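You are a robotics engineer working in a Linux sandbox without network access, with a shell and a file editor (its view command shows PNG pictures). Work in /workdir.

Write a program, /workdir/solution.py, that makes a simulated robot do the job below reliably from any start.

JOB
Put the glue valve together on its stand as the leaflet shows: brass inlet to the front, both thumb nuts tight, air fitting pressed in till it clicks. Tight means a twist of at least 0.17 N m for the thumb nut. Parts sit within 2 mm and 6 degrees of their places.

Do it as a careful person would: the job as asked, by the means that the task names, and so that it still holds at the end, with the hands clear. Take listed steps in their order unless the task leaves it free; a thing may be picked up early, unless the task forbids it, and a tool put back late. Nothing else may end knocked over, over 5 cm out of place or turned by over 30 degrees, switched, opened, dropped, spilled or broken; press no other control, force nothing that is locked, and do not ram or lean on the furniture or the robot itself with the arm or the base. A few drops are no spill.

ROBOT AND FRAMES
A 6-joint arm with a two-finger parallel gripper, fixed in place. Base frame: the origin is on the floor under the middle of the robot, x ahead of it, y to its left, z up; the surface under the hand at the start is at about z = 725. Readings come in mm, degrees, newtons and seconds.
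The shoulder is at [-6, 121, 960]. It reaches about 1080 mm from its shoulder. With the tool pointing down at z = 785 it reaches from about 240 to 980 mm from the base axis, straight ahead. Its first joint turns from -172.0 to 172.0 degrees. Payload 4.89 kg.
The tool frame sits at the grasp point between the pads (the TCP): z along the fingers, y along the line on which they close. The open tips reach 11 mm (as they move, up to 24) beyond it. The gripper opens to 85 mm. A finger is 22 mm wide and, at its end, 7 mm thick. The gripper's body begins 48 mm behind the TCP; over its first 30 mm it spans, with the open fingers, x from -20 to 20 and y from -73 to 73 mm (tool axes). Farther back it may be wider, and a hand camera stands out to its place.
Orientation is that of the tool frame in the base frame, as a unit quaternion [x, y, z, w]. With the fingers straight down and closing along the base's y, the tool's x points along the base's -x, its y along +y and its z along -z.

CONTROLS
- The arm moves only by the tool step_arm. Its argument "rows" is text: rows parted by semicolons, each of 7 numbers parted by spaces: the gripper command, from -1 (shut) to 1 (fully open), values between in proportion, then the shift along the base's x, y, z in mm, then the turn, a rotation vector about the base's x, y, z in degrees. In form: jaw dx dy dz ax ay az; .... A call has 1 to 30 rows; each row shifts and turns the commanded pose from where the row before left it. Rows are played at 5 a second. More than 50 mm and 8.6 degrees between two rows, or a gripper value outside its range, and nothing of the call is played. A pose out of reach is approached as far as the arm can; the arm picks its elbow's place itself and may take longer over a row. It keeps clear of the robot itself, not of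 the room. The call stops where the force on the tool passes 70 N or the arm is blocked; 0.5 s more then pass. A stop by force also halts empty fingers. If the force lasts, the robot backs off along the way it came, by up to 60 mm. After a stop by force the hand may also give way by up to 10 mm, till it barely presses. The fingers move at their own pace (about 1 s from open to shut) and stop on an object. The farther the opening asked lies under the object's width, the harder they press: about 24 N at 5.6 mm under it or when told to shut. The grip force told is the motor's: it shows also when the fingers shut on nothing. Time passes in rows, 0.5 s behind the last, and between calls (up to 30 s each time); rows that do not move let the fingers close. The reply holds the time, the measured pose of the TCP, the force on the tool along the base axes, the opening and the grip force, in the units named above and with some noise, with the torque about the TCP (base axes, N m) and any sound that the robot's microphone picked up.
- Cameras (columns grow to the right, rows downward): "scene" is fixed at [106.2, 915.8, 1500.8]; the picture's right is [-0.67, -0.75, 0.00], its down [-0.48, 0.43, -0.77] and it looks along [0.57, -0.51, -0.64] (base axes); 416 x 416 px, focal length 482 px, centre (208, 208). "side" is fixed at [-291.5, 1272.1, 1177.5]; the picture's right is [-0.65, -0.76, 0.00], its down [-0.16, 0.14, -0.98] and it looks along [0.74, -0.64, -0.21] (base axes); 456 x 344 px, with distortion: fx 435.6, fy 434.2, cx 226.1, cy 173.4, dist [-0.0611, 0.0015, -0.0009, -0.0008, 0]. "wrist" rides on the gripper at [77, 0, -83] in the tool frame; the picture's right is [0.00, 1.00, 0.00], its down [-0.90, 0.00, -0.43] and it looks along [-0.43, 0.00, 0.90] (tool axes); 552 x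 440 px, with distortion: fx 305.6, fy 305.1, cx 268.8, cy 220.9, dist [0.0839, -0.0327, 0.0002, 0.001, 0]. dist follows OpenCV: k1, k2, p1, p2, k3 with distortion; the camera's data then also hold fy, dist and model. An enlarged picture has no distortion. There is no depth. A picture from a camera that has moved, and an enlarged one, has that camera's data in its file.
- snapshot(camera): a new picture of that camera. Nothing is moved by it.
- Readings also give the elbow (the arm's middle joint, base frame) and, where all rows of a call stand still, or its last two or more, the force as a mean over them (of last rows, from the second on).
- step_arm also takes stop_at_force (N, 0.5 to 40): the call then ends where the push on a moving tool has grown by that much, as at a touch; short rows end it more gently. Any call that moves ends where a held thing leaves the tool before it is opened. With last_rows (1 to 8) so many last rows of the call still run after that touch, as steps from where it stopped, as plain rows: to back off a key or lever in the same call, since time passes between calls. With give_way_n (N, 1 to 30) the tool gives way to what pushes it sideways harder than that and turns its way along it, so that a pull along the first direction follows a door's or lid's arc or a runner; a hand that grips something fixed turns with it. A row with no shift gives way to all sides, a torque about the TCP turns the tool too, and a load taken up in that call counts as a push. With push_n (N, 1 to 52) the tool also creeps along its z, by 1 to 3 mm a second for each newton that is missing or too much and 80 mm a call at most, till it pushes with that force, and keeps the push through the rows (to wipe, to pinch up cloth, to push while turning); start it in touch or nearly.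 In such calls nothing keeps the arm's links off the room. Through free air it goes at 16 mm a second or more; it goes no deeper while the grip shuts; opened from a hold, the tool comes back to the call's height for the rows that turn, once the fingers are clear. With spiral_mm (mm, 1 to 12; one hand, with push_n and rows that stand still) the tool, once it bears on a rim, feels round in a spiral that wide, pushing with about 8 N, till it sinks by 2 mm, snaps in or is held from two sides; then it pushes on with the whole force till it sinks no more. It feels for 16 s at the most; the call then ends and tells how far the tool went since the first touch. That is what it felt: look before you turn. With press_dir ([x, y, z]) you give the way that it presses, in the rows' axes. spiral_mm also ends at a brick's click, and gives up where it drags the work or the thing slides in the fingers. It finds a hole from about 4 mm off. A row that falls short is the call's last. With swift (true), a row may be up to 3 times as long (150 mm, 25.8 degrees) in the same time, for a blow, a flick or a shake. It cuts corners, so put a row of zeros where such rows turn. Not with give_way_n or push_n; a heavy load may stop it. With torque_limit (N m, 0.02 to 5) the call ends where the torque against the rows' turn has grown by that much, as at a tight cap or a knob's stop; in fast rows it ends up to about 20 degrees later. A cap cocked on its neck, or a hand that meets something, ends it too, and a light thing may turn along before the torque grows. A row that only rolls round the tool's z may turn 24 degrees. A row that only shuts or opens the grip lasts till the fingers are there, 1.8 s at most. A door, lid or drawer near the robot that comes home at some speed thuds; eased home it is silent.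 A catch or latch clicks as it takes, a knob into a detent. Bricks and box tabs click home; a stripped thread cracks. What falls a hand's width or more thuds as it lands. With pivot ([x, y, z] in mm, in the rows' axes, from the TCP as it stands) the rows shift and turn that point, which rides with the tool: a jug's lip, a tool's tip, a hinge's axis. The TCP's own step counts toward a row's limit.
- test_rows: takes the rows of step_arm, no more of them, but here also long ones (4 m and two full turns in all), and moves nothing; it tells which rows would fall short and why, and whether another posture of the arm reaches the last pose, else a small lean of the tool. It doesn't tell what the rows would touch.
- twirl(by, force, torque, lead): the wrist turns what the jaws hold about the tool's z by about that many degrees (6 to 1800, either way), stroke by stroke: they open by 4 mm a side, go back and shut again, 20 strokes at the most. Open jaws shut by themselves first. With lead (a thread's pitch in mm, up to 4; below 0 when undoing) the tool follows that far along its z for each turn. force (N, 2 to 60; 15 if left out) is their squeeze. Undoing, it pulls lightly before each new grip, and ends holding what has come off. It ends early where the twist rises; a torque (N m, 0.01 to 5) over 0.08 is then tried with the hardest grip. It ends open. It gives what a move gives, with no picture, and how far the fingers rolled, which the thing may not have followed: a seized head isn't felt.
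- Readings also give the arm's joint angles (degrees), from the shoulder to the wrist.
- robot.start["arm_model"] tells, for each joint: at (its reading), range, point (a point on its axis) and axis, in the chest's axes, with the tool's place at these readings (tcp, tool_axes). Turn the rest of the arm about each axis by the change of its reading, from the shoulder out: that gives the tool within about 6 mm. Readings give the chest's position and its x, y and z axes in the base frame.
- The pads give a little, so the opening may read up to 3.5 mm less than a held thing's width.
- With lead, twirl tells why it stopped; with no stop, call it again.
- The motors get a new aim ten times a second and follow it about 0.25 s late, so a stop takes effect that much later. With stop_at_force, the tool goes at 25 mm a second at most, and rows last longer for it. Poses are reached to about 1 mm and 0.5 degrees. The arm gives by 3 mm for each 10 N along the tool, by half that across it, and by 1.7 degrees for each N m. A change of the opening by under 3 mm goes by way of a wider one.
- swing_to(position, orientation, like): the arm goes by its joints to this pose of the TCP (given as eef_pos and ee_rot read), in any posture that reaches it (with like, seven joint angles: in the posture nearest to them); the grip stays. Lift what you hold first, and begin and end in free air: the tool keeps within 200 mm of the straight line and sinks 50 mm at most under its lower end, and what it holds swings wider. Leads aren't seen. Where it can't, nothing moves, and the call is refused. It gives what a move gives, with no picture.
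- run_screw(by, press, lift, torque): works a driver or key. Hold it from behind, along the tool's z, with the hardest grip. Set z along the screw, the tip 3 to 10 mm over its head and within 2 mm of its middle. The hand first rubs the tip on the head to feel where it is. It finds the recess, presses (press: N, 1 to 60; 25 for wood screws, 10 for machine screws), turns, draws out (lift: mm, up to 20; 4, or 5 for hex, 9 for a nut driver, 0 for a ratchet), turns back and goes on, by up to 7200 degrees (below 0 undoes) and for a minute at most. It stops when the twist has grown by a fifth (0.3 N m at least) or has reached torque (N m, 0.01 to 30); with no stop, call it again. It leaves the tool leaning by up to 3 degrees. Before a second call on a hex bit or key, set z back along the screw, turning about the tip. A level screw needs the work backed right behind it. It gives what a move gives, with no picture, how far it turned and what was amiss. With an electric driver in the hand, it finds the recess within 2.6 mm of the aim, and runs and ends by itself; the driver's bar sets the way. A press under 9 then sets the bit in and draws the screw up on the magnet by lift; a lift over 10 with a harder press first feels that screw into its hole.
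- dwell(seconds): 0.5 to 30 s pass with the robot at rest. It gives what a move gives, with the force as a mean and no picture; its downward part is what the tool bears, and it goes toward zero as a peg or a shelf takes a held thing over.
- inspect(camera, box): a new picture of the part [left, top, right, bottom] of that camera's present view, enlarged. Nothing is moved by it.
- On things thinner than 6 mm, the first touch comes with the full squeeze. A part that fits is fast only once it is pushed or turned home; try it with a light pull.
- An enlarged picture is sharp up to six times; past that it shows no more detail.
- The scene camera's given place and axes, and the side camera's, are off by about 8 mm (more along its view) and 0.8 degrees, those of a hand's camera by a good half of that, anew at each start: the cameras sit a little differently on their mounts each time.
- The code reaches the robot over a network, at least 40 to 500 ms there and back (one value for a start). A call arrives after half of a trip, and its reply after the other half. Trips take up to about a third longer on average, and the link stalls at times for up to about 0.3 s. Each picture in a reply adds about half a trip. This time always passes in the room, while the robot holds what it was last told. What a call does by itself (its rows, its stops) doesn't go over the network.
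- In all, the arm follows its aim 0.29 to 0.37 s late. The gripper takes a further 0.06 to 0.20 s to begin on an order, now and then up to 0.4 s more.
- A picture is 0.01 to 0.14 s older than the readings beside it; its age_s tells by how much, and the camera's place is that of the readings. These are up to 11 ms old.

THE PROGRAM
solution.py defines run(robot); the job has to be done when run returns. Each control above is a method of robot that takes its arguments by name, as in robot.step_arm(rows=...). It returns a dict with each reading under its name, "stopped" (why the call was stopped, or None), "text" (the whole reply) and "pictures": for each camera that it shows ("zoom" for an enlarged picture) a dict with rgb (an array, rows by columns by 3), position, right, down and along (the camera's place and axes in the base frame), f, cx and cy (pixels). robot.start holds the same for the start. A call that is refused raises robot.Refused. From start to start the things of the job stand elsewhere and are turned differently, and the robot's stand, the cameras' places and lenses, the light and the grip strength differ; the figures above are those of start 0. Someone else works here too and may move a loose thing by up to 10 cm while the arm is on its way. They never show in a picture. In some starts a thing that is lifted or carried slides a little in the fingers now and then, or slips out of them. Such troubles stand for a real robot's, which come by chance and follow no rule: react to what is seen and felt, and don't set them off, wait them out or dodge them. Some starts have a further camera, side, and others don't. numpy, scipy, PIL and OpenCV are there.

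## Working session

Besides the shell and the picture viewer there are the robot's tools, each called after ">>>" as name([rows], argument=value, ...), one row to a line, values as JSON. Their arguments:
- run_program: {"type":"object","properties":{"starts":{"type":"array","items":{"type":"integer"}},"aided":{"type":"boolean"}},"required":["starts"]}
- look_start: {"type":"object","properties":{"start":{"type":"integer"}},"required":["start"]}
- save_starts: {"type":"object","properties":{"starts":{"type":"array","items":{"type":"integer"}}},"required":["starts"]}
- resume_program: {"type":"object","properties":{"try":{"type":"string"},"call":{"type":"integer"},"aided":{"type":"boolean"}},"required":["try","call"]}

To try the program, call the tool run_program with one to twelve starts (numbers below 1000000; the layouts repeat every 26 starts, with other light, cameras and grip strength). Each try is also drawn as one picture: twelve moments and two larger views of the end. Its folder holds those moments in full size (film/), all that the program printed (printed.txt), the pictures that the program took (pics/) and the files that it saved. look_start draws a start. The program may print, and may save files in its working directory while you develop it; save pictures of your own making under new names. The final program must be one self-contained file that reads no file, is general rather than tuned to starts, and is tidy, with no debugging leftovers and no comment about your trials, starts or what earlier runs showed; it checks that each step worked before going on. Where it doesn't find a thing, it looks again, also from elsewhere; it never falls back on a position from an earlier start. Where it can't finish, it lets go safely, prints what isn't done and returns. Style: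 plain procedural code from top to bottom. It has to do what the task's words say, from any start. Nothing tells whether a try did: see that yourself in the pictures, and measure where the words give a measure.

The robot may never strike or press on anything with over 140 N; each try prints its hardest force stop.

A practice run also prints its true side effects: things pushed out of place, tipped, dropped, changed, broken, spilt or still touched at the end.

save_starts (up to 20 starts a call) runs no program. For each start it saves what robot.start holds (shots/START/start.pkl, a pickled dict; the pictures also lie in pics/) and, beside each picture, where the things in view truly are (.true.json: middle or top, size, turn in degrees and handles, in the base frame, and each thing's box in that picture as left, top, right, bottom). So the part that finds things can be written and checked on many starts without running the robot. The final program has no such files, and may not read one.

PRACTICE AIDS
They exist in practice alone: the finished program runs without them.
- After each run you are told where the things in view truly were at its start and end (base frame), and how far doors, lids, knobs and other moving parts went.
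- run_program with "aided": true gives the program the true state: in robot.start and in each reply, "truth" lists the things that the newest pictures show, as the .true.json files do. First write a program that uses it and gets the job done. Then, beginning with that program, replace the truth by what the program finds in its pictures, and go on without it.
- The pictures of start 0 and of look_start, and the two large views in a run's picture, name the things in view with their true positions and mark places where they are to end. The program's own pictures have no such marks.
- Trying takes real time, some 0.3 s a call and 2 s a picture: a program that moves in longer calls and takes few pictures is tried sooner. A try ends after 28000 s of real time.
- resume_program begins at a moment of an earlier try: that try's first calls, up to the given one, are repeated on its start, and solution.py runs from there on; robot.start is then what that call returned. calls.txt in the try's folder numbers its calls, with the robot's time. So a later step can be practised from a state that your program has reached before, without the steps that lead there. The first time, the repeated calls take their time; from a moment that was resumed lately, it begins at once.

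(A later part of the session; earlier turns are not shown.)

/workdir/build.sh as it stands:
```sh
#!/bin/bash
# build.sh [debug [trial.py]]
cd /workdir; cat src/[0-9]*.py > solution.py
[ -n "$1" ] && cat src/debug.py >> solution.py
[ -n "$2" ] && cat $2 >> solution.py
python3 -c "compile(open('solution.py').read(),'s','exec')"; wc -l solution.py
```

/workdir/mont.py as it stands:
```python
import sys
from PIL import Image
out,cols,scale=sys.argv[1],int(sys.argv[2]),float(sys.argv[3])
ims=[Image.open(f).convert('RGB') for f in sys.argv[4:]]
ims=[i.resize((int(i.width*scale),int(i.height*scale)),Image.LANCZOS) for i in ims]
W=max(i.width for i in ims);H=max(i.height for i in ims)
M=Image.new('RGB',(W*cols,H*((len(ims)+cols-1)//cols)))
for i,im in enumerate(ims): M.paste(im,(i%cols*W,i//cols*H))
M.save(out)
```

```bash
cd /workdir && cat src/3_arm.py
```

```text
# ---------------------------------------------------------------- the arm's reach and bulk

OPEN, SHUT = 85, 0
HAND_BODY = [box((-20, 20), (-38, 38), (-96, -49)), cylinder(41, (-200, -93)),
             box((-56, -28), (-20, 20), (-122, -77)), box((28, 101), (-17, 17), (-128, -75))]
HAND_BODY_HULL = cage(HAND_BODY, 9)


def measure_arm(start):
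    """Take the link lengths from the robot's own model."""
    model = start['arm_model']
    points, axes = np.array(model['point']), np.array(model['axis'])
    arm.shoulder = points[0] + start['chest position']
    arm.upper, arm.fore = (norm(np.cross(points[b] - points[a], axes[1])) for a, b in ((1, 3), (3, 4)))
    arm.offset = (points[5] - points[0]) @ axes[1]
    arm.wrist = abs((points[6] - points[5]) @ axes[5])
    arm.hand = abs((model['tcp'] - points[5]) @ axes[6])


def posture(pose):
    """How the arm would stand at a tool pose, and by how much it could reach farther."""
    ahead = pose[:3, 2]
    wrist = pose[:3, 3] - arm.hand * ahead
    out = wrist - arm.shoulder
    swing = np.arctan2(out[1], out[0]) - np.arcsin(min(arm.offset / norm(out[:2]), 1))
    side = np.array([-np.sin(swing), np.cos(swing), 0])
    link = unit(np.cross(ahead, side))
    knee = wrist - arm.wrist * link
    forearm_end = knee - arm.offset * side
    roll = np.degrees(np.arctan2(link @ pose[:3, 1], -link @ pose[:3, 0]))
    stretch = norm(forearm_end - arm.shoulder)
    possible = abs(roll) < 167 and abs(ahead @ side) < .85 and stretch > 240 and norm(out[:2]) > 250
    links = np.r_[np.linspace(wrist + 45 * ahead, wrist - 20 * ahead, 3),
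                  np.linspace(wrist, knee - 20 * link, 5), np.linspace(knee, forearm_end - 20 * side, 6)]
    return SimpleNamespace(spare=arm.upper + arm.fore - 2 - stretch if possible else -1,
                           roll=roll, yaw=np.degrees(swing) - roll, links=links)


def fingertip(gap):
    """How far the fingertips reach beyond the TCP at an opening."""
    return np.sqrt(57.15 ** 2 - (gap / 2 - 4.9) ** 2) - 32.6


def fingers(gap):
    """The fingers' solids and points on them, in the tool frame."""
    gap = round(gap)
    if gap not in arm.fingers:
        tip, face = fingertip(gap), gap / 2
        parts = [((-11, 11), (face, face + 7), (tip - 38, tip)),
                 ((-8, 8), (face, face + 13.5), (tip - 42, tip - 5)),
                 ((-18, 18), (face - 2, face + 32), (tip - 58, tip - 37)),
                 ((-20, 20), (5, 63 + gap / 8), (-95, tip - 56))]
        solids = [box(*part, within=frame(yaw=yaw)) for part in parts for yaw in (0, 180)]
        arm.fingers[gap] = solids, np.r_[cage(solids[:4], 4), cage(solids[4:], 8)]
    return arm.fingers[gap]


def middle_of(name):
    return apply(bench.at[name], SHAPES[name].middle)


def clears_floor(pose, gap, floor):
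    return (apply(pose, fingers(gap)[1])[:, 2].min() > floor - 1.5
            and apply(pose, HAND_BODY_HULL)[:, 2].min() > floor + 6)


def clearance(pose, gap, ignore=(), load=False):
    """The room between the hand (and its load) and the things; below 0 if the pose can't be had."""
    stance = posture(pose)
    if stance.spare < 0 or not clears_floor(pose, gap, bench.z) or stance.links[:, 2].min() < bench.z + 65:
        return -1
    solids, points = fingers(gap)
    solids, points = solids + HAND_BODY, apply(pose, np.r_[points, HAND_BODY_HULL])
    if load:
        points = np.r_[points, apply(pose @ arm.grip, SHAPES[arm.held].hull)]
    room, near = 30, [np.zeros((1, 3))]
    for name, place in bench.at.items():
        form = SHAPES[name]
        if name in (LEAFLET, STAND):
            room = min(room, distance(form.solids, place, stance.links).min() - 55)
        close = norm(points - middle_of(name), axis=1) < form.radius + 40
        if name not in ignore and close.any():
            spare = 8 if name == LEAFLET else 0
            room = min(room, distance(form.solids, place, points[close]).min() - spare)
            near.append(apply(place, form.hull))
    near = np.concatenate(near)
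    if load:
        room = min(room, distance(SHAPES[arm.held].solids, pose @ arm.grip, near).min())
    return min(room, distance(solids, pose, near).min())


# ---------------------------------------------------------------- moving

def take_readings(reply):
    arm.reply = reply
    arm.pose = frame(reply['eef_pos'])
    arm.pose[:3, :3] = Rotation.from_quat(reply['ee_rot']).as_matrix()
    arm.gap = reply['finger_gap']
    arm.heard += ' '.join(text for text in reply['text'].splitlines() if text.startswith('heard'))
    return reply


def way(start, goal, step):
    """Poses on the straight way to a goal, with the wrist rolling through its allowed range."""
    ends = []
    for pose in (start, goal):
        down = pose[:3, 2]
        tilt = unit(np.cross((0, 0, -1), down)) * lean(-down)
        yaw = heading(-Rotation.from_rotvec(-tilt, degrees=True).apply(pose[:3, 0]))
        usual = posture(pose).yaw
        ends.append(np.r_[pose[:3, 3], tilt, usual + wrap(yaw - usual)])
    change = ends[1] - ends[0]
    count = int(max(norm(change[:3]) / step, (norm(change[3:6]) + abs(change[6])) / 7.5)) + 1
    return [nudge(stop[:6]) @ frame(yaw=stop[6], pitch=180) for stop in np.linspace(*ends, count + 1)]


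def row(shift=(0, 0, 0), turn=(0, 0, 0)):
    return ' '.join(f'{value:.4f}' for value in (2 * arm.asked_gap / OPEN - 1, *shift, *turn))


def play(rows, **options):
    """Play rows; return why they were stopped, if they were."""
    for first in range(0, len(rows), 30):
        reply = take_readings(arm.robot.step_arm(rows=';'.join(rows[first:first + 30]), **options))
        if reply['stopped']:
            return reply['stopped']
    return None


def move(goal, step=40, rest=0, **options):
    poses = way(arm.pose, goal, step)
    rows = [row(b[:3, 3] - a[:3, 3], turn_between(a, b)) for a, b in zip(poses, poses[1:])]
    stopped = play(rows + [row()] * rest, **options)
    if arm.held and stopped:
        play([row()])
    if arm.held and arm.gap < max(arm.held_gap - 4, .4):
        name, arm.held = arm.held, None
        back = (poses[0] - arm.pose)[:3, 3]
        bench.expected[name] = apply(arm.pose @ arm.grip, SHAPES[name].middle) + unit(back) * min(norm(back), 2 * step)
        bench.fallen |= set(NUTS) if name in NUTS else {name}
        raise Setback(f'the {name} left the fingers')
    return stopped


def glide(goal, step=40):
    """Move through free air."""
    for _ in range(2):
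        stopped = move(goal, step, rest=1)
        if stopped:
            raise Setback(f'the arm was stopped: {stopped}')
        if norm(goal[:3, 3] - arm.pose[:3, 3]) < 6:
            return
    raise Setback('the arm fell short')


def settle(goal, within=.45):
    """Correct the pose until the readings agree with the goal."""
    for _ in range(10):
        miss = goal[:3, 3] - arm.pose[:3, 3]
        if norm(miss * (1, 1, .4)) < within and norm(turn_between(arm.pose, goal)) < within:
            return
        glide(goal, 10)
        within += .02


def feel(goal, force, step=2):
    """Go toward a pose until something is felt; return how far above it the tool stayed."""
    move(goal, step, stop_at_force=force)
    return arm.pose[2, 3] - goal[2, 3]


def set_gap(gap):
    if gap != arm.asked_gap:
        arm.asked_gap = gap
        play([row()] * 2)


def routes(start, goal):
    """Lists of corners to a goal, from the straightest to the highest and most roundabout."""
    yield [goal]
    for pull, height in product((0, 70, 180), (90, 130, 170, 220, 280, 340)):
        corners = []
        for pose in (start, goal):
            inward = unit((arm.shoulder - pose[:3, 3]) * (1, 1, 0))
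            corners.append(raised(frame(pull * inward) @ pose, max(bench.z + height - pose[2, 3], 0)))
        yield [*corners, goal]
        if pull:
            first, last = (raised(pose, corner[2, 3] - pose[2, 3])
                           for pose, corner in zip((start, goal), corners))
            yield [first, corners[1], goal]
            yield [corners[0], last, goal]
            yield [first, *corners, last, goal]


def travel(goal):
    """Go to a pose by a way that keeps clear of everything on the bench."""
    def room(pose):
        return clearance(pose, arm.gap, load=bool(arm.held))

    def is_free(pose):
        slack = min(spare + norm(pose[:3, 3] - end[:3, 3]) / 6 for end, spare in ends)
        return room(pose) >= min(slack - 1, 14)

    ends = [(pose, room(pose)) for pose in (arm.pose, goal)]
    for corners in routes(arm.pose, goal):
        legs = [(a, b) for a, b in zip([arm.pose, *corners], corners) if not np.allclose(a, b)]
        if all(map(is_free, corners)) and all(is_free(pose) for leg in legs for pose in way(*leg, 18)[1:]):
            for _, corner in legs:
                glide(corner, 20 if arm.held else 45)
            return
    raise Setback('no free way was found')


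# ---------------------------------------------------------------- looking

def photograph(point=None, radius=0):
    """An enlarged picture round a point, or of all that lies above the fingers."""
    play([row()])
    lens = camera.lens
    size = np.array(lens['rgb'].shape[1::-1])
    if point is None:
        low, high = size * (.17, 0), size * (.8, .6)
    else:
        local = apply(inv(arm.pose @ camera.mount), point)
        centre = local[:2] / local[2] * lens['f'] + (lens['cx'], lens['cy'])
        half = np.clip(radius / local[2] * lens['f'], 37, size[1] / 2) * size / size[1]
        centre = np.clip(centre, half, size - half)
        low, high = centre - half, centre + half
    zoom = arm.robot.inspect(camera='wrist', box=[int(edge) for edge in (*low, *high)])['pictures']['zoom']
    return mounted(SimpleNamespace(
        rgb=cv2.GaussianBlur(np.asarray(zoom['rgb'], np.float32), (0, 0), .7), tool=arm.pose,
        f=zoom['f'], centre=np.array([zoom['cx'], zoom['cy']]) - .5,
        blinds=[] if point is None else [(fingers(arm.gap)[0][:6], arm.pose)]))


def viewing_pose(point, range_, yaw, tilt, aside=12):
    """The tool pose that shows a point at a range, so many degrees off the fingers' direction."""
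    sight = range_ * frame(pitch=-aside)[:3, 2]
    return frame(point, yaw, 180 - tilt) @ frame(-camera.mount[:3, 3] - sight)


def go_and_view(point, ignore=(), apart_from=(), range_=210):
    """Bring the camera over a point, as steeply as it can be and away from earlier views."""
    outward = heading(point - arm.shoulder)
    options = []
    for yaw, tilt, extra in product(range(-165, 166, 15), range(-36, 49, 12), (0, 70)):
        pose = viewing_pose(point, range_ + extra, outward + yaw, tilt)
        sight = unit(apply(pose, camera.mount[:3, 3]) - point)
        stance = posture(pose)
        cost = lean(sight) + extra / 7 + abs(stance.yaw - posture(arm.pose).yaw) / 15 + abs(yaw) / 30
        for eye in apart_from:
            cost += 3 * max(0, 24 - np.degrees(np.arccos(min(sight @ unit(eye - point), 1))))
        if stance.spare > 6 and pose[2, 3] > bench.z + 70:
            options.append((cost, pose, sight))
    for _, pose, sight in sorted(options, key=lambda option: option[0]):
        ray = point + np.arange(35, range_, 8)[:, None] * sight
        in_the_way = any(distance(SHAPES[name].solids, place, ray).min() < 8
                         for name, place in bench.at.items() if name not in ignore)
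        if not in_the_way and clearance(pose, arm.gap) > 15:
            travel(pose)
            return
    raise Setback('no place to look from was found')


def find_leaflet(pictures):
    """The leaflet's foot is the longest straight border of a large bright patch near the stand."""
    stand = bench.at[STAND][:2, 3]
    border = []
    for picture in pictures:
        on_bench = colours(picture.rgb)['bench']
        _, labels, stats, _ = cv2.connectedComponentsWithStats((~on_bench).astype(np.uint8))
        large = (stats[labels, 4] > 6000) & ~on_bench
        rows, columns = np.nonzero(large & (cv2.dilate(on_bench.astype(np.uint8), np.ones((3, 3))) > 0))
        border.append(unproject(picture, np.c_[columns, rows], bench.z)[:, :2] - stand)
    border = np.unique(np.rint(np.concatenate(border) / 2), axis=0) * 2
    border = border[norm(border, axis=1) < 390]
    best = 0, None
    for yaw in range(-180, 180):
        depth, along = (border @ frame(yaw=yaw)[:2, :2]).T
        filled = np.histogram2d(depth, along, (np.arange(60, 330, 3), np.arange(-400, 401, 10)))[0] > 0
        filled = (filled[1:] | filled[:-1]).astype(np.float32)
        lengths = cv2.GaussianBlur(cv2.blur(filled, (43, 1), borderType=cv2.BORDER_CONSTANT), (3, 3), 0)
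        _, share, _, (column, band) = cv2.minMaxLoc(lengths)
        if share > best[0]:
            best = share, frame((*stand, bench.z), yaw) @ frame((63 + 3 * band, 10 * column - 395, 0))
    if best[0] > .45:
        bench.at[LEAFLET] = best[1]


def note_sightings(pictures, names):
    """Enter the named things where the pictures show them best; return those that were seen."""
    found = [sighting for picture in pictures
             for sighting in sightings(picture, {NUTS[0] if name in NUTS else name for name in names})]
    taken = [name for name in bench.at if name not in names and name in PLACES]
    for score, kind, pose in sorted(found, key=lambda seen: -seen[0] - (seen[1] in (CHAMBER, STAND)) / 2):
        spot = apply(pose, SHAPES[kind].middle)
        open_names = [name for name in (NUTS if kind in NUTS else [kind]) if name in names and name not in taken]
        crowded = any(norm((middle_of(name) - spot)[:2]) < 22 for name in taken)
        if score > .5 and open_names and not crowded:
            name = min(open_names, key=lambda name: norm(middle_of(name) - spot) if name in bench.at else 30)
            bench.at[name] = pose
            taken.append(name)
    return [name for name in names if name in taken]


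def overhead(radius, bearings):
    """Pictures from high over the bench, along an arc round the shoulder."""
    pictures = []
    for bearing in bearings:
        tilt = np.interp(radius, (430, 560, 680, 780), (-10, 0, 0, 5))
        above = frame((*arm.shoulder[:2], bench.z + 395), bearing)
        pose = above @ frame((radius, 0, 0), pitch=180 - tilt) @ frame(-camera.mount[:3, 3])
        if clearance(pose, arm.gap) > 10:
            travel(pose)
            pictures.append(photograph())
    return pictures


def survey(shift=0):
    """Pictures of all the bench round the stand."""
    middle = heading(bench.at[STAND][:3, 3] - arm.shoulder) + shift
    arcs = ((680, (25, 0, -25)), (430, (-40, -4, 32)), (560, (38, 10, -18, -46)), (780, (-40, -22, -4, 14, 32)))
    return [picture for radius, bearings in arcs for picture in overhead(radius, middle + np.array(bearings))]


def find_stand():
    pictures = []
    for radius, bearing in product((680, 780, 500), (0, 20, 40, 60, -20, -40, -60)):
        for picture in overhead(radius, [bearing]):
            pictures.append(picture)
            learn_bench_colour(pictures)
            if note_sightings([picture], [STAND]):
                return
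    raise Setback('the stand was not found')


def calibrate():
    """View the stand from many sides, and fit its pose and the camera's true mount together."""
    form, pictures, poses = SHAPES[STAND], [], []
    front = heading(bench.at[STAND][:, 0])
    views = ((330, 0, 0, 14), (200, 0, 35, 14), (230, -55, 25, 14), (200, -90, 0, 18), (250, -140, -20, 10),
             (200, 0, 0, 18), (230, 55, 25, 10), (200, 90, 0, 18), (250, 140, -20, 14))
    for range_, yaw, tilt, aside in views:
        target = apply(bench.at[STAND], (0, 0, 45))
        pose = viewing_pose(target, range_ + 20, front + yaw, tilt, aside)
        if clearance(pose, OPEN) > 15:
            travel(pose)
            picture = photograph(target, 80)
            turns = [bench.at[STAND] @ frame(yaw=yaw) for yaw in (-2, 0, 2)]
            score, pose = refine([picture], form, search(picture, form, turns, 22, 1.2)[1], (9, 9, 9, 1, 1, 3))
            if score > .45:
                pictures.append(picture)
                poses.append(pose)
    if len(pictures) < 5:
        raise Setback('the stand was not seen well enough')

    def assume(values):
        camera.mount, bench.at[STAND] = mount @ nudge(values[:6]), first @ nudge(values[6:])
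        pictures[:] = map(mounted, pictures)

    def misses(values):
        assume(values)
        return np.concatenate([values * (.03, .03, .03, .3, .3, .3, 0, 0, 0, 9, 9, 0)] + [
            ((project(picture, apply(bench.at[STAND], points)) - pixels) * across).sum(1) * weight
            for picture, (points, pixels, across, weight) in zip(pictures, matches)])

    mount, first, values = camera.mount, frame(bench.at[STAND][:3, 3], front), np.zeros(12)
    for _ in range(2):
        matches = []
        for picture, pose in zip(pictures, poses):
            edges = visible_edges(picture, form, pose)
            matches.append((apply(inv(pose), edges[:, 0]), *match_edges(picture, edges, .8)))
        values = least_squares(misses, values, loss='soft_l1', f_scale=.15).x
        assume(values)
        poses = [bench.at[STAND]] * len(pictures)
    if np.median(abs(misses(values))) > .3:
        raise Setback('the views of the stand do not agree')
    bench.z = bench.at[STAND][2, 3]


def find_everything():
    find_stand()
    pictures = survey()
    learn_bench_colour(pictures)
    note_sightings(pictures, [STAND, HOLDER])
    find_leaflet(pictures)
    calibrate()
    pictures = [mounted(picture) for picture in pictures]
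    find_leaflet(pictures)
    if note_sightings(pictures, [HOLDER]):
        bench.at[FITTING] = bench.at[HOLDER] @ IN_HOLDER
    note_sightings(pictures, [*PLATES, NEEDLE, *NUTS])


def close_up(name, point, radius):
    """A picture of a part that knows what else may hide some of it."""
    picture = photograph(point, radius)
    picture.blinds += [(SHAPES[other].solids, place) for other, place in bench.at.items()
                       if other not in (name, LEAFLET) and norm(middle_of(other) - point) < 130]
    return picture


def about_middle(name, pose, turns):
    """The pose turned about the part's middle by each of the rotation vectors."""
    pivot = frame(apply(pose, SHAPES[name].middle))
    return [pivot @ nudge(np.r_[0, 0, 0, turn]) @ inv(pivot) @ pose for turn in turns]


def measure(name):
    """Look at a part from two sides where it was last seen; tell whether it is still there."""
    form, pose, pictures = SHAPES[name], bench.at[name], []
    for _ in range(2):
        point = apply(pose, form.middle)
        go_and_view(point, [name], [picture.eye for picture in pictures])
        picture = close_up(name, point, form.radius + 20)
        if not pictures:
            turns = about_middle(name, pose, [(0, 0, yaw) for yaw in range(-12, 13, 4)])
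            start = search(picture, form, turns, 14, .7)[1]
        pictures.append(picture)
        level_score, level = refine(pictures, form, start, ON_BENCH)
        score, pose = refine(pictures, form, start, (9, 9, 5, 9, 9, 9), reaches=(3, 3, 2, 2, 1.5, 1, .7, .5))
        if score < level_score + .04 or abs(apply(pose, form.hull) - apply(level, form.hull))[:, 2].max() < 3.5:
            pose = level
        if max(score, level_score) < .45 or not right_colour(picture, form, pose):
            return False
    bench.at[name] = pose
    return True


def last_look(name):
    """From where the hand is, see by how much a part lies off its measured place."""
    form, pose = SHAPES[name], bench.at[name]
    score, seen = refine([close_up(name, middle_of(name), form.radius + 12)], form, pose, ON_BENCH)
    shift = apply(seen, form.middle) - middle_of(name)
    if score < .45 or norm(shift) > 3:
        raise Setback(f'the {name} has moved')
    return frame(shift)


def loose_parts():
    return [name for name in PLACES if name not in bench.done and name != arm.held]


def look_around(spot):
    """Note the loose parts in a wide view of a spot; return those that were seen."""
    go_and_view(spot, loose_parts(), range_=330)
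    return note_sightings([photograph(spot, 150)], [name for name in loose_parts() if name != FITTING])


def locate(name):
    """Find a part anew: where it was, else round about there, else anywhere on the bench."""
    set_gap(OPEN)
    if name in bench.at:
        if measure(name):
            return
        bench.expected[name] = middle_of(name)
        del bench.at[name]
    if name in bench.expected and name in look_around(bench.expected[name] * (1, 1, 0) + (0, 0, bench.z + 10)) and measure(name):
        return
    for shift in (7, -20, 25):
        if note_sightings(survey(shift), [name]) and measure(name):
            return
    raise Setback(f'the {name} was not found')
```

```bash
cd /workdir && cat src/4_job.py
```

```text
# ---------------------------------------------------------------- gripping

TILTS = (0, -12, 12, -24, 24, -35, 35, -45, 45, -55, 55)


def upright_frame(solid, pose):
    """A solid's frame with its axes renamed so that z points up, and its half sizes in it."""
    whole = pose @ solid.pose
    axes = whole[:3, :3].copy()
    if solid.round and abs(axes[2, 2]) < .7:
        side = unit(np.cross((0, 0, 1), axes[:, 2]))
        whole[:3, :3] = np.c_[axes[:, 2], side, np.cross(axes[:, 2], side)]
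        return whole, solid.half[[2, 0, 1]]
    order = (abs(axes[2]).argmax() + np.arange(1, 4)) % 3
    flip = np.sign(axes[2, order[2]])
    whole[:3, :3] = axes[:, order] * (1, flip, flip)
    return whole, solid.half[order]


def grasps(name, pose):
    """All ways to grip a part, the plainest first. With a direct one it can go straight in."""
    found = []
    for index, solid in enumerate(SHAPES[name].solids[:2 if name in (NEEDLE, FITTING) else 1]):
        level, half = upright_frame(solid, pose)
        standing = solid.round and abs(pose[2, 2]) >= .7
        lying = solid.round and not standing
        shank, cap = (index == 1 and name == kind for kind in (NEEDLE, FITTING))
        if name == FITTING and standing and pose[2, 2] > 0 and not cap:
            continue
        for yaw in range(0, 360, 15 if standing else 180 if lying else 90):
            crosswise = yaw % 180 == 90 and not standing
            length, width = half[[1, 0]] * 2 if crosswise else half[:2] * 2
            shifts = (0, -21, 21, -30, 30) if length > 70 else (0, -8, 8) if length > 30 else (0, -5.5, 5.5)
            rolls = (0, -15, 15, -30, 30) if lying else (0,)
            for roll, tilt, shift, less in product(rolls, TILTS, shifts, (0, 2.5)):
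                slant = 11 * np.sin(np.radians(tilt))
                depth = 8 if shank else 7 if cap and standing else min(2 * half[2] - 1.5, 22 if lying else 12 + abs(slant))
                tips = frame((shift + slant, 0, half[2] - depth + less + abs(slant)), pitch=180 - tilt)
                base = level @ frame(yaw=yaw, roll=roll)
                tool = base @ tips @ frame((0, 0, -fingertip(width)))
                off_axis = lean(-pose[:3, :3].T @ tool[:3, 2])
                if name in (NEEDLE, FITTING) and lying:
                    direct = abs(off_axis - 45) < 1 and not shank
                else:
                    direct = off_axis < 1 and width < 40 and abs(shift) < (1 if standing else 25)
                found.append(SimpleNamespace(
                    pose=tool, above=frame(45 * base[:3, 2]) @ tool, width=width, direct=direct,
                    cost=abs(tilt) / 4 + abs(roll) / 2 + abs(shift) / 2 + 3 * less + 15 * shank + 50 * (not direct)))
    return sorted(found, key=lambda grasp: grasp.cost)


def next_rest(name, grip, width):
    """The readiest way in which a part can be laid down with a grip, and its quarter turns from ready."""
    spins = [-heading(inv(grip)[:, 2])] if not SHAPES[name].repeats else range(0, 360, SHAPES[name].repeats)
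    for (turns, tipped), spin in product(ways_to_lie(name)[:1 if name in (NEEDLE, FITTING) else 3], spins):
        rest = on_floor(name, tipped @ frame(yaw=spin), np.zeros(3))
        tool = rest @ inv(grip)
        if lean(-tool[:3, 2]) < 58 and clears_floor(tool, width, .5):
            return turns, rest
    return 3, None


def entry_height(name):
    """How far above its place a part first meets the rods or its hole."""
    return {NEEDLE: 36, FITTING: 9}.get(name, ROD_TOP - PLACES[name][2])


def best_place(name, grip, width):
    """Of the alike poses of a part in the valve, the one that leaves the hand most room."""
    best = 0, None
    for spin in range(0, 360, SHAPES[name].repeats or 15):
        place = bench.at[STAND] @ frame(PLACES[name], spin)
        tool = place @ inv(grip)
        entry = raised(tool, entry_height(name) + 12)
        stance = posture(entry)
        if stance.spare > 3 and abs(stance.roll) < 160:
            room = min(clearance(entry, width + 6, [name]),
                       clearance(raised(tool, 14 * (name == NEEDLE)), width + 6, [name, *PLATES]))
            merit = min(room, 6) + min(stance.spare, 40) / 20 + 2 - abs(stance.roll) / 90
            if room > .5 and merit > best[0]:
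                best = merit, place
    return best[1]


def best_grasp(name, pose, direct_only=False):
    best = np.inf, None
    for grasp in grasps(name, pose):
        if grasp.cost >= best[0] or direct_only and not grasp.direct:
            continue
        stance, grip = posture(grasp.pose), inv(grasp.pose) @ pose
        if min(stance.spare, posture(grasp.above).spare) < 0:
            continue
        detour = 60 * next_rest(name, grip, grasp.width)[0]
        for spread in (16, 7):
            gap = min(grasp.width + spread, OPEN)
            cost = (grasp.cost + detour * (not grasp.direct) + (16 - spread) / 2
                    + abs(stance.roll) / 40 + max(0, 15 - stance.spare))
            if cost >= best[0] or distance(fingers(gap)[0], grasp.pose, apply(pose, SHAPES[name].hull)).min() < 1.5:
                continue
            room = min(clearance(grasp.pose, gap, [name]), clearance(grasp.pose, grasp.width, [name]))
            cost += 3 * max(0, 9 - room)
            if room < .6 or cost >= best[0]:
                continue
            if any(clearance(stop, gap, [name]) < .6 for stop in way(grasp.pose, grasp.above, 12)[1:]):
                continue
            if grasp.direct and best_place(name, grip, grasp.width) is None:
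                grasp.direct, grasp.cost, cost = False, grasp.cost + 50, cost + 50 + detour
            if cost < best[0] and (grasp.direct or not direct_only):
                grasp.gap, best = gap, (cost, grasp)
    return best[1]


def pick_up(name):
    """Find a part, grip it and lift it; tell whether it can go straight in with this grip."""
    locate(name)
    grasp = best_grasp(name, bench.at[name])
    if grasp is None:
        raise Setback(f'the {name} cannot be gripped where it lies')
    set_gap(grasp.gap)
    travel(grasp.above)
    shift = last_look(name)
    settle(shift @ grasp.above, .8)
    if feel(shift @ grasp.pose, 5, 4) > 3:
        raise Setback(f'the fingers met something on their way to the {name}')
    if arm.reply['stopped']:
        move(raised(arm.pose, 1))
    set_gap(SHUT)
    if not max(grasp.width - 4.5, 1) < arm.gap < grasp.width + 3:
        raise Setback(f'the fingers did not close on the {name}')
    arm.held, arm.held_gap, arm.width = name, arm.gap, grasp.width
    arm.grip = inv(arm.pose) @ shift @ bench.at.pop(name)
    glide(shift @ grasp.above, 8)
    return grasp.direct


def let_go(spread=7):
    """Open the fingers a little and draw them up off the part."""
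    name, arm.held = arm.held, None
    bench.at[name] = arm.pose @ arm.grip
    set_gap(min(arm.width + spread, OPEN))
    glide(raised(arm.pose, 45), 10)


def room_on_bench(spots):
    """How far each spot on the bench is from the nearest thing, seen from above."""
    shadows = [apply(place, SHAPES[name].hull)[:, :2] for name, place in bench.at.items()]
    shadows += [(shadow + shadow.mean(0)) / 2 for shadow in shadows]
    return KDTree(np.concatenate(shadows)).query(spots[..., :2])[0]


def carry(goal, climb):
    """Take the held part to a goal, low over free bench for as long as can be, lest it slip."""
    name, form = arm.held, SHAPES[arm.held]
    start, end = (apply(pose @ arm.grip, form.middle)[:2] for pose in (arm.pose, goal))

    def cost(first, last):
        rooms = room_on_bench(np.linspace(first, last, 20))
        return norm(last - first, axis=-1) * (1 + np.clip(form.radius + 15 - rooms, 0, 25).mean(0) / 5)

    def low(spot):
        return on_floor(name, goal @ arm.grip, np.r_[spot, bench.z + 38]) @ inv(arm.grip)

    ring = circle(0, 1, .3)[:, 0, :2]
    feet = end + (np.r_[105 * ring, 140 * ring] if climb else np.zeros((1, 2)))
    bends = (start + end) / 2 + np.array(list(product(range(-200, 201, 40), repeat=2)))
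    costs = cost(start, bends)[:, None] + cost(bends[:, None], feet) + 2 * cost(feet, end)
    free = [clearance(low(foot), arm.gap, load=True) > 12 for foot in feet]
    for index in np.where(free, costs, np.inf).argsort(axis=None)[:40 * any(free)]:
        bend, foot = low(bends[index // len(feet)]), low(feet[index % len(feet)])
        if clearance(bend, arm.gap, load=True) > 12:
            for corner in (bend, foot, raised(foot, goal[2, 3] - foot[2, 3]))[:3 if climb else 1]:
                travel(corner)
            break
    travel(goal)


def lay_down():
    """Lay the held part on a free spot, turned so that it can be gripped well."""
    name = arm.held
    turns, tipped = next_rest(name, arm.grip, arm.width)
    if tipped is None:
        tipped = arm.pose @ arm.grip
    middle = heading(bench.at[STAND][:3, 3] - arm.shoulder)
    spots = np.array([apply(frame((*arm.shoulder[:2], bench.z), middle + bearing), (radius, 0, 0))
                      for bearing in range(-40, 31, 4) for radius in range(480, 780, 40)])
    rooms = room_on_bench(spots)
    costs = norm(spots - arm.pose[:3, 3], axis=1) + 8 * np.maximum(100 - rooms, 0)
    for spot in spots[[index for index in costs.argsort() if rooms[index] > 60]]:
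        rests = [on_floor(name, frame(yaw=yaw) @ tipped, spot) for yaw in range(0, 360, 30)]
        for rest in sorted(rests, key=lambda rest: norm(turn_between(arm.pose @ arm.grip, rest))):
            tool = rest @ inv(arm.grip)
            if min(clearance(raised(tool, height), arm.width + 8) for height in (1, 45)) < 12:
                continue
            if posture(raised(tool, 45)).spare < 15:
                continue
            grasp = best_grasp(name, rest, direct_only=not turns)
            if grasp and posture(grasp.pose).spare > 20 and (
                    grasp.direct or next_rest(name, inv(grasp.pose) @ rest, grasp.width)[0] < turns):
                carry(raised(tool, 38), climb=False)
                measure_in_hand()
                glide(raised(rest @ inv(arm.grip), 26), 10)
                if feel(raised(rest @ inv(arm.grip), -4), 3) > 12:
                    raise Setback(f'something lies where the {name} was to be laid')
                let_go(12)
                bench.at[name] = rest
                return
    raise Setback(f'no free spot was found for the {name}')


def measure_in_hand():
    name, form = arm.held, SHAPES[arm.held]
    pose = arm.pose @ arm.grip
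    picture = close_up(name, apply(pose, form.middle), form.radius + 10)
    turns = about_middle(name, pose, [arm.pose[:3, 1] * angle for angle in (0, -6, 6, -14, 14)])
    starts = [pose] + [search(picture, form, [turn], 12, .5, picture.pose @ frame(pitch=180))[1] for turn in turns]
    score, pose = max((refine([picture], form, start, (5, 1, 5, .5, 5, .5), arm.pose) for start in starts),
                      key=lambda fit: fit[0])
    if score < .35:
        raise Setback(f'the {name} is not seen in the fingers')
    arm.grip = inv(arm.pose) @ pose
    return picture, score


# ---------------------------------------------------------------- assembling

def bring_to_entry(name):
    """Carry the held part to just over its rods or hole; return the tool pose that seats it."""
    place = best_place(name, arm.grip, arm.width)
    if place is None:
        raise Setback(f'the {name} cannot be put in with this grip')
    over = raised(place, ROD_TOP + (22 if name == FITTING else 12) - PLACES[name][2]) @ inv(arm.grip)
    if norm((over - arm.pose)[:2, 3]) > 60:
        carry(over, climb=True)
    else:
        travel(over)
    measure_in_hand()
    settle(raised(place, entry_height(name) + 3) @ inv(arm.grip))
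    return place @ inv(arm.grip)


def put_plate(name):
    seated = bring_to_entry(name)
    if feel(raised(seated, entry_height(name) - 8), 5, 1) > 2:
        raise Setback(f'the {name} did not go onto the rods')
    if feel(raised(seated, -3), 8, 3) > 5.5:
        raise Setback(f'the {name} stuck on the rods')
    let_go()
    glide(raised(seated, entry_height(name) + 15))


def put_needle(name):
    seated = bring_to_entry(name)
    if feel(raised(seated, entry_height(name) - 8), 4, 1) > 2:
        raise Setback(f'the {name} did not go into its hole')
    feel(raised(seated, 6), 4, 2)
    let_go()


def put_nut(name):
    """Set a nut on its rod and start its thread with half a turn about the rod."""
    seated = bring_to_entry(name)
    feel(raised(seated, 2), 4, 1)
    pivot = (arm.pose @ arm.grip - arm.pose)[:3, 3]
    play([row((0, 0, -1.5))] + [row((0, 0, -.02), (0, 0, -7))] * 17, pivot=[float(v) for v in pivot], torque_limit=.15)
    arm.held = None
    bench.at[name] = arm.pose @ arm.grip
    set_gap(37)
    tighten(name)


def tighten(name):
    height = max(bench.at[name][2, 3] - bench.z, PLACES[name][2]) + 7 + fingertip(25)
    settle(frame(apply(bench.at[STAND], (*PLACES[name][:2], height)), heading(-arm.pose[:, 0]), 180))
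    for _ in range(5):
        take_readings(arm.robot.twirl(by=1800, force=15, torque=.25, lead=1))
        if arm.reply['stopped']:
            break
    else:
        raise Setback(f'the {name} did not become tight')
    glide(raised(arm.pose, 45), 10)


def put_fitting(name):
    seated = bring_to_entry(name)
    arm.heard = ''
    feel(raised(seated, -6), 14, 1)
    if 'snap' not in arm.heard:
        raise Setback(f'the {name} did not click')
    let_go()


def is_in_place(name):
    """Look at the valve, and tell whether a part sits in its place."""
    form, place = SHAPES[name], bench.at[STAND] @ frame(PLACES[name])
    point = apply(place, form.middle)
    set_gap(OPEN)
    travel(viewing_pose(point, 240, heading(place[:, 0]) + 20, 20))
    picture = close_up(name, point, form.radius + 10)
    score, pose = refine([picture], form, place, (.5, .5, 5, 1, 1, 1))
    if score < .45 or norm(apply(pose, form.middle) - point) > 1.8:
        return False
    bench.at[name] = place
    return True


def recover():
    """Rise clear of the work after a setback."""
    if not arm.held:
        set_gap(min(max(arm.gap + 8, arm.asked_gap), OPEN) if arm.asked_gap == SHUT else arm.asked_gap)
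    near_stand = norm((arm.pose - bench.at[STAND])[:2, 3]) < 70
    glide(raised(arm.pose, max(bench.z + (180 if near_stand else 70) - arm.pose[2, 3], 0)), 8)


def install(name):
    put = (put_plate if name in PLATES else put_nut if name in NUTS
           else put_needle if name == NEEDLE else put_fitting)
    for attempt in range(6):
        try:
            if attempt:
                recover()
            if not arm.held and not pick_up(name):
                lay_down()
                continue
            put(name)
            if not is_in_place(name):
                raise Setback(f'the {name} is not seen in its place')
            bench.done.append(name)
            return
        except Setback as setback:
            print(f'Setback: {setback}.')
    raise Setback(f'the {name} could not be put in')


def prepare(robot):
    start = robot.start
    arm.robot, arm.held, arm.asked_gap, arm.fingers, arm.heard = robot, None, OPEN, {}, ''
    take_readings(start)
    measure_arm(start)
    lens = camera.lens = start['pictures']['wrist']
    axes = Rotation.from_matrix(np.c_[lens['right'], lens['down'], lens['along']])
    camera.mount = inv(arm.pose) @ nudge(np.r_[lens['position'], axes.as_rotvec(degrees=True)])
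    bench.z, bench.at, bench.expected, bench.done, bench.fallen = 725, {}, {}, [], set()
    glide(raised(arm.pose, max(bench.z + 330 - arm.pose[2, 3], 0)))


def run(robot):
    prepare(robot)
    find_everything()
    for name in PLACES:
        install(name)
    print('The valve is put together.')
```

```bash
cd /workdir && cat src/debug.py; cat src/0*.py; cat dev/lib.py; cat lg.sh ov.sh; ls trials runs dev; cat trials/flip.py
```

```text
# ======== development hooks
import pickle as _pk, time as _tm, traceback as _tb
from PIL import Image as _Im
_log = open('log.txt', 'w'); _ims = []; _n = [0]; _truth = {}
def _p(*a):
    print(*a, file=_log); _log.flush()
def _fp(T):
    e = Rotation.from_matrix(T[:3, :3]).as_euler('ZXY', degrees=True)
    if abs(e[1]) > 90: e = [e[0] + 180, 180 - e[1], e[2] + 180]
    return '[%.1f %.1f %.1f | z%.1f x%.1f y%.1f]' % (*T[:3, 3], *e)
def _fmt(v):
    if isinstance(v, np.ndarray): return _fp(v) if v.shape == (4, 4) else str(v.round(1))
    if isinstance(v, (tuple, list)): return '(' + ','.join(_fmt(x) for x in v[:9]) + ')'
    if isinstance(v, SimpleNamespace):
        if hasattr(v, 'direct'): return f'grasp{_fp(v.pose)} w{v.width} gap{getattr(v,"gap",0)} direct={v.direct} cost{v.cost:.0f} spare{posture(v.pose).spare:.0f}'
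        return '.'
    if isinstance(v, (float, np.floating)): return '%.2f' % v
    return str(v)
def _overlay(pic, form, pose, txt, size=330):
    im = np.clip(pic.rgb * 1.3, 0, 255).astype(np.uint8)
    mid = apply(pose, form.middle); c = project(pic, mid); h = (form.radius + 8) * pic.f / norm(pic.eye - mid); k = size / 2 / h
    M = np.array([[k, 0, size / 2 - k * c[0]], [0, k, size / 2 - k * c[1]]])
    im = cv2.warpAffine(im, M, (size, size), flags=cv2.INTER_AREA)
    for u in project(pic, visible_edges(pic, form, pose)[:, 0]):
        v = M @ [*u, 1]; cv2.circle(im, (int(v[0] * 16), int(v[1] * 16)), 9, (255, 0, 0), -1, cv2.LINE_AA, 4)
    cv2.putText(im, txt, (2, 12), 0, .42, (255, 255, 0))
    _Im.fromarray(im).save('o%03d.jpg' % len(_ims), quality=88); _ims.append(0)
class _Spy:
    def __init__(s, r): s.r = r; s.start = r.start; s.Refused = r.Refused
    def __getattr__(s, n):
        def f(**k):
            r = getattr(s.r, n)(**k); _n[0] += 1
            for t in r.get('truth') or []: _truth[t['name']] = t
            if 'eef_pos' in r:
                o = {a: b for a, b in k.items() if a != 'rows'}
                rows = np.array([x.split() for x in k['rows'].split(';')], float) if 'rows' in k else np.zeros((1, 7))
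                extra = ' | '.join(l[:330] for l in r['text'].split('\n') if l.split(':')[0] not in ('t','eef_pos','ee_rot','contact_force','ft_torque','finger_gap','gripper_force','elbow','chest position','chest axes','joint angles',"joints allow a turn about the tool's z of"))
                _p(f"      #{_n[0]} {n[:5]} {len(rows)}x d{rows[:, 1:4].sum(0).round(1)} {o or ''} -> {r['eef_pos']} F{r['contact_force']} T{r['ft_torque']} gap{r['finger_gap']} g{r['gripper_force']} {'STOP' if r['stopped'] else ''} {extra}".replace("the force on the tool changed by as much as was asked; the commanded pose now lies on the row's line, as far along as the tool got", 'force'))
            return r
        return f
def _wrap(name, enter=False):
    f = globals().get(name)
    if f is None: return
    def g(*a, **k):
        if enter: _p(f'> {name} {_fmt(a)} #{_n[0]} cpu{_tm.process_time():.0f}')
        if name in ('pick_up',): _pk.dump((_n[0], {k: v for k, v in vars(arm).items() if k != 'robot'}, vars(camera), {k: v for k, v in vars(bench).items() if k != 'pictures'}), open(f'state{_n[0]}.pkl', 'wb'))
        g0 = getattr(arm, 'grip', None)
        try: r = f(*a, **k)
        except Setback as e:
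            if not hasattr(e, 'told'): e.told = 1; _p(f'!! {name}: {e} #{_n[0]}')
            raise
        if name == 'refine':
            if a[0][-1].blinds and _tb.extract_stack()[-2].name not in ('<genexpr>', 'measure_in_hand', 'sightings', 'calibrate'):
                nm = [n for n in SHAPES if SHAPES[n] is a[1]]; nm = nm[0] if nm else '?'
                _p(f'    refine o{len(_ims)} #{_n[0]} {nm} {len(a[0])} {_fmt(r)} moved {norm((r[1]-a[2])[:3,3]):.1f}'); _overlay(a[0][-1], a[1], r[1], f'{len(_ims)} #{_n[0]} {nm} {r[0]:.2f}')
        elif name == 'calibrate': _p('  calib', _fp(camera.mount), _fp(bench.at[STAND]))
        elif name == 'measure_in_hand': _p(f'  in hand o{len(_ims)}', _fp(arm.grip), 'was', _fp(g0), _fmt(r[1])); _overlay(r[0], SHAPES[arm.held], arm.pose @ arm.grip, f'{len(_ims)} #{_n[0]} hand {r[1]:.2f}')
        elif name == 'find_everything':
            for n in bench.at: _p('  ', n, _fp(bench.at[n]), middle_of(n).round(1))
        elif not enter and not k.get('direct_only'): _p(f'  {name} {_fmt(a[:1])} = {_fmt(r)}')
        return r
    globals()[name] = g
for _f in ('refine', 'calibrate', 'measure_in_hand', 'best_grasp', 'note_sightings', 'measure', 'find_everything', 'is_in_place', 'last_look'): _wrap(_f)
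for _f in ('pick_up', 'lay_down', 'put_plate', 'put_needle', 'put_nut', 'put_fitting', 'survey', 'recover', 'tighten', 'press_fitting', 'drag_nearer', 'stand_in_holder'): _wrap(_f, True)
_run = run
def _restore(robot, path):
    n, a, c, b = _pk.load(open(path, 'rb')); vars(arm).update(a); vars(camera).update(c); vars(bench).update(b); _n[0] = n
    arm.robot = robot; take_readings(robot.start)
def run(robot):
    try: globals().get('_trial', _run)(_Spy(robot))
    except Exception: _p(_tb.format_exc()); print(_tb.format_exc()[-100:])
    _p('end cpu', _tm.process_time())
import glob,pickle,json,time,sys
from PIL import Image
for f in sorted(glob.glob('/workdir/src/[0-9]*.py')): exec(compile(open(f).read(),f,'exec'))
camera.correction=np.eye(4); bench.z=725.
def overlay(pic,items,crop=None,size=400):
    im=np.clip(pic.rgb*1.3,0,255).astype(np.uint8)
    if crop is None: c=np.array(im.shape[1::-1])/2;h=im.shape[1]/2
    else:
        c=project(pic,crop[0]); h=crop[1]*pic.f/norm(pic.eye-crop[0])
    k=size/2/h
    M=np.array([[k,0,size/2-k*c[0]],[0,k,size/2-k*c[1]]])
    im=cv2.warpAffine(im,M,(size,size),flags=cv2.INTER_CUBIC)
    for j,(name,pose,txt) in enumerate(items):
        for u in project(pic,visible_edges(pic,SHAPES[name],pose)[:,0]):
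            v=M@[*u,1]; cv2.circle(im,(int(v[0]*16),int(v[1]*16)),10,(255,0,0),-1,cv2.LINE_AA,4)
        cv2.putText(im,txt,(2,12+14*j),0,.42,(255,255,0))
    return im
def sheet(ims,cols,name='/workdir/pics/a.png'):
    ims=list(ims)
    while len(ims)%cols: ims.append(ims[0]*0)
    Image.fromarray(np.vstack([np.hstack(ims[i:i+cols]) for i in range(0,len(ims),cols)])).save(name)
def loadpic(f):
    if f.endswith('pkl'):
        d=pickle.load(open(f,'rb')); d=d['pictures']['zoom'] if 'pictures' in d else d
    else:
        d=json.load(open(f[:-4]+'.json')); d['rgb']=np.array(Image.open(f).convert('RGB'))
    return as_picture(d)
def restore(path):
    n,a,c,b=pickle.load(open(path,'rb')); vars(arm).update(a); vars(camera).update(c); vars(bench).update(b)
    if not hasattr(bench,'fallen'): bench.fallen=set()
def fp(T):
    e = Rotation.from_matrix(T[:3, :3]).as_euler('ZXY', degrees=True)
    return '[%.1f %.1f %.1f | z%.1f x%.1f y%.1f]' % (*T[:3, 3], *e)
#!/bin/bash
# lg.sh RUN 'from-pattern' [n]
sed -n "/$2/,\$p" /workdir/runs/$1/log.txt | grep -v '^  File\|^    [~a-z( ]*[~^]' | sed 's/mean force/mf/; s/step_ //; s/stop_at_force/saf/; s/, /,/g; s/  */ /g' | cut -c1-${W:-230} | head -${3:-60}
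#!/bin/bash
# ov.sh RUN 'pattern of the following/own line' cols scale : montage of overlays
cd /workdir; fs=""
for r in $1; do fs="$fs $(grep -h -B1 -E "$2" runs/$r/log.txt | grep -o ' o[0-9][0-9]* ' | tr -d ' o' | xargs -r printf "runs/$r/o%03d.jpg ")"; done
python3 mont.py pics/a.png ${3:-5} ${4:-1} $(echo $fs | tr ' ' '\n' | head -${5:-20})
dev:
ba.py
ba2.py
base0.py
c1.py
d1.py
d2.py
dims.py
f1.py
lib.py
m2.py
meas.py
t1.py
v0.py
x0.npy
x1.npy

runs:
003_start0
004_start0
006_start0
007_start0
007_start10
007_start12
007_start17
007_start19
007_start2
007_start22
007_start3
007_start4
007_start6
007_start7
007_start8
011_start5
013_start5
014_start5
015_start0
015_start1
015_start2
015_start3
015_start4
015_start6
016_start6
017_start6
018_start6

trials:
a.py
flip.py
def _trial(robot):
    _restore(robot, '/workdir/runs/015_start6/state53.pkl'); bench.fallen = set()
    l0 = locate; seen = []
    def l1(name):
        l0(name)
        if name not in seen:
            seen.append(name); bench.at[name] = about_middle(name, bench.at[name], [bench.at[name][:3, 0] * 180])[0]
    globals()['locate'] = l1
    for name in (COVER, CYLINDER, CHAMBER, SEAT):
        for k in range(2):
            try:
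                pick_up(name); lay_down()
            except Setback as e:
                print(e)
                if arm.held: return
        locate(name)cat: 'src/0*.py': No such file or directory
```

View /workdir/start0/pics/000_scene.png

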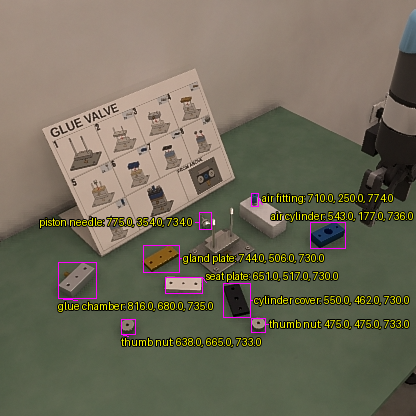

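```bash
cd /workdir && ls runs/015_start6 | head -20; ls runs/015_start6/film; ls shots shots/0; nproc; free -g; cat mont.py show_starts.py
```

```text
calls.txt
film
film.png
log.txt
o000.jpg
o001.jpg
o002.jpg
o003.jpg
o004.jpg
o005.jpg
o006.jpg
o007.jpg
o008.jpg
o009.jpg
o010.jpg
o011.jpg
o012.jpg
o013.jpg
o014.jpg
o015.jpg
00_0s.png
01_25s.png
02_63s.png
03_106s.png
04_135s.png
05_171s.png
06_236s.png
07_293s.png
08_369s.png
09_542s.png
10_779s.png
11_932s.png
shots:
0
1
10
1017
11
12
13
14
15
16
17
18
19
2
20
21
22
23
24
25
26
3
36
4
43
45
48
5
500013
6
69
7
8
9

shots/0:
pics
start.pkl
2
               total        used        free      shared  buff/cache   available
Mem:               3           0           3           0           0           3
Swap:              0           0           0
import sys
from PIL import Image
out,cols,scale=sys.argv[1],int(sys.argv[2]),float(sys.argv[3])
ims=[Image.open(f).convert('RGB') for f in sys.argv[4:]]
ims=[i.resize((int(i.width*scale),int(i.height*scale)),Image.LANCZOS) for i in ims]
W=max(i.width for i in ims);H=max(i.height for i in ims)
M=Image.new('RGB',(W*cols,H*((len(ims)+cols-1)//cols)))
for i,im in enumerate(ims): M.paste(im,(i%cols*W,i//cols*H))
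M.save(out)
import pickle,json,numpy as np
from PIL import Image
for s in range(26):
    st=pickle.load(open(f'shots/{s}/start.pkl','rb'))
    print(s,st['eef_pos'],st['ee_rot'],st['chest position'],st['joint angles'],list(st['pictures']), st['pictures']['wrist']['rgb'].shape, st['pictures']['wrist']['f'],st['pictures']['wrist']['position'])
    T={}
    for c in st['pictures']:
        for t in json.load(open(f'shots/{s}/pics/000_{c}.true.json'))['things']:
            T[(t['name'],tuple(t['centre']))]=t
    for t in T.values(): print('    ',t['name'],t['centre'],t['size'],t['yaw'],t['tilt'],{k:v for k,v in t.items() if k not in('name','centre','size','yaw','tilt','box')})
for cam in ('scene','wrist'):
  for k,rng in enumerate((range(0,9),range(9,18),range(18,26))):
    ims=[Image.fromarray(pickle.load(open(f'shots/{s}/start.pkl','rb'))['pictures'][cam]['rgb']) for s in rng]
    W=max(i.width for i in ims);H=max(i.height for i in ims)
    M=Image.new('RGB',(W*3,H*3))
    for i,im in enumerate(ims): M.paste(im,(i%3*W,i//3*H))
    M.save(f'pics/m_{cam}{k}.png')
```

```bash
cd /workdir && git init -q . 2>/dev/null; printf 'runs\nshots\npics\nstart0\n' > .gitignore; git add -A >/dev/null 2>&1; git -c user.name=a -c user.email=a@b commit -qm wip 2>&1 | tail -1; ./build.sh debug
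```

```text
bash: line 68: git: command not found
1336 solution.py
```

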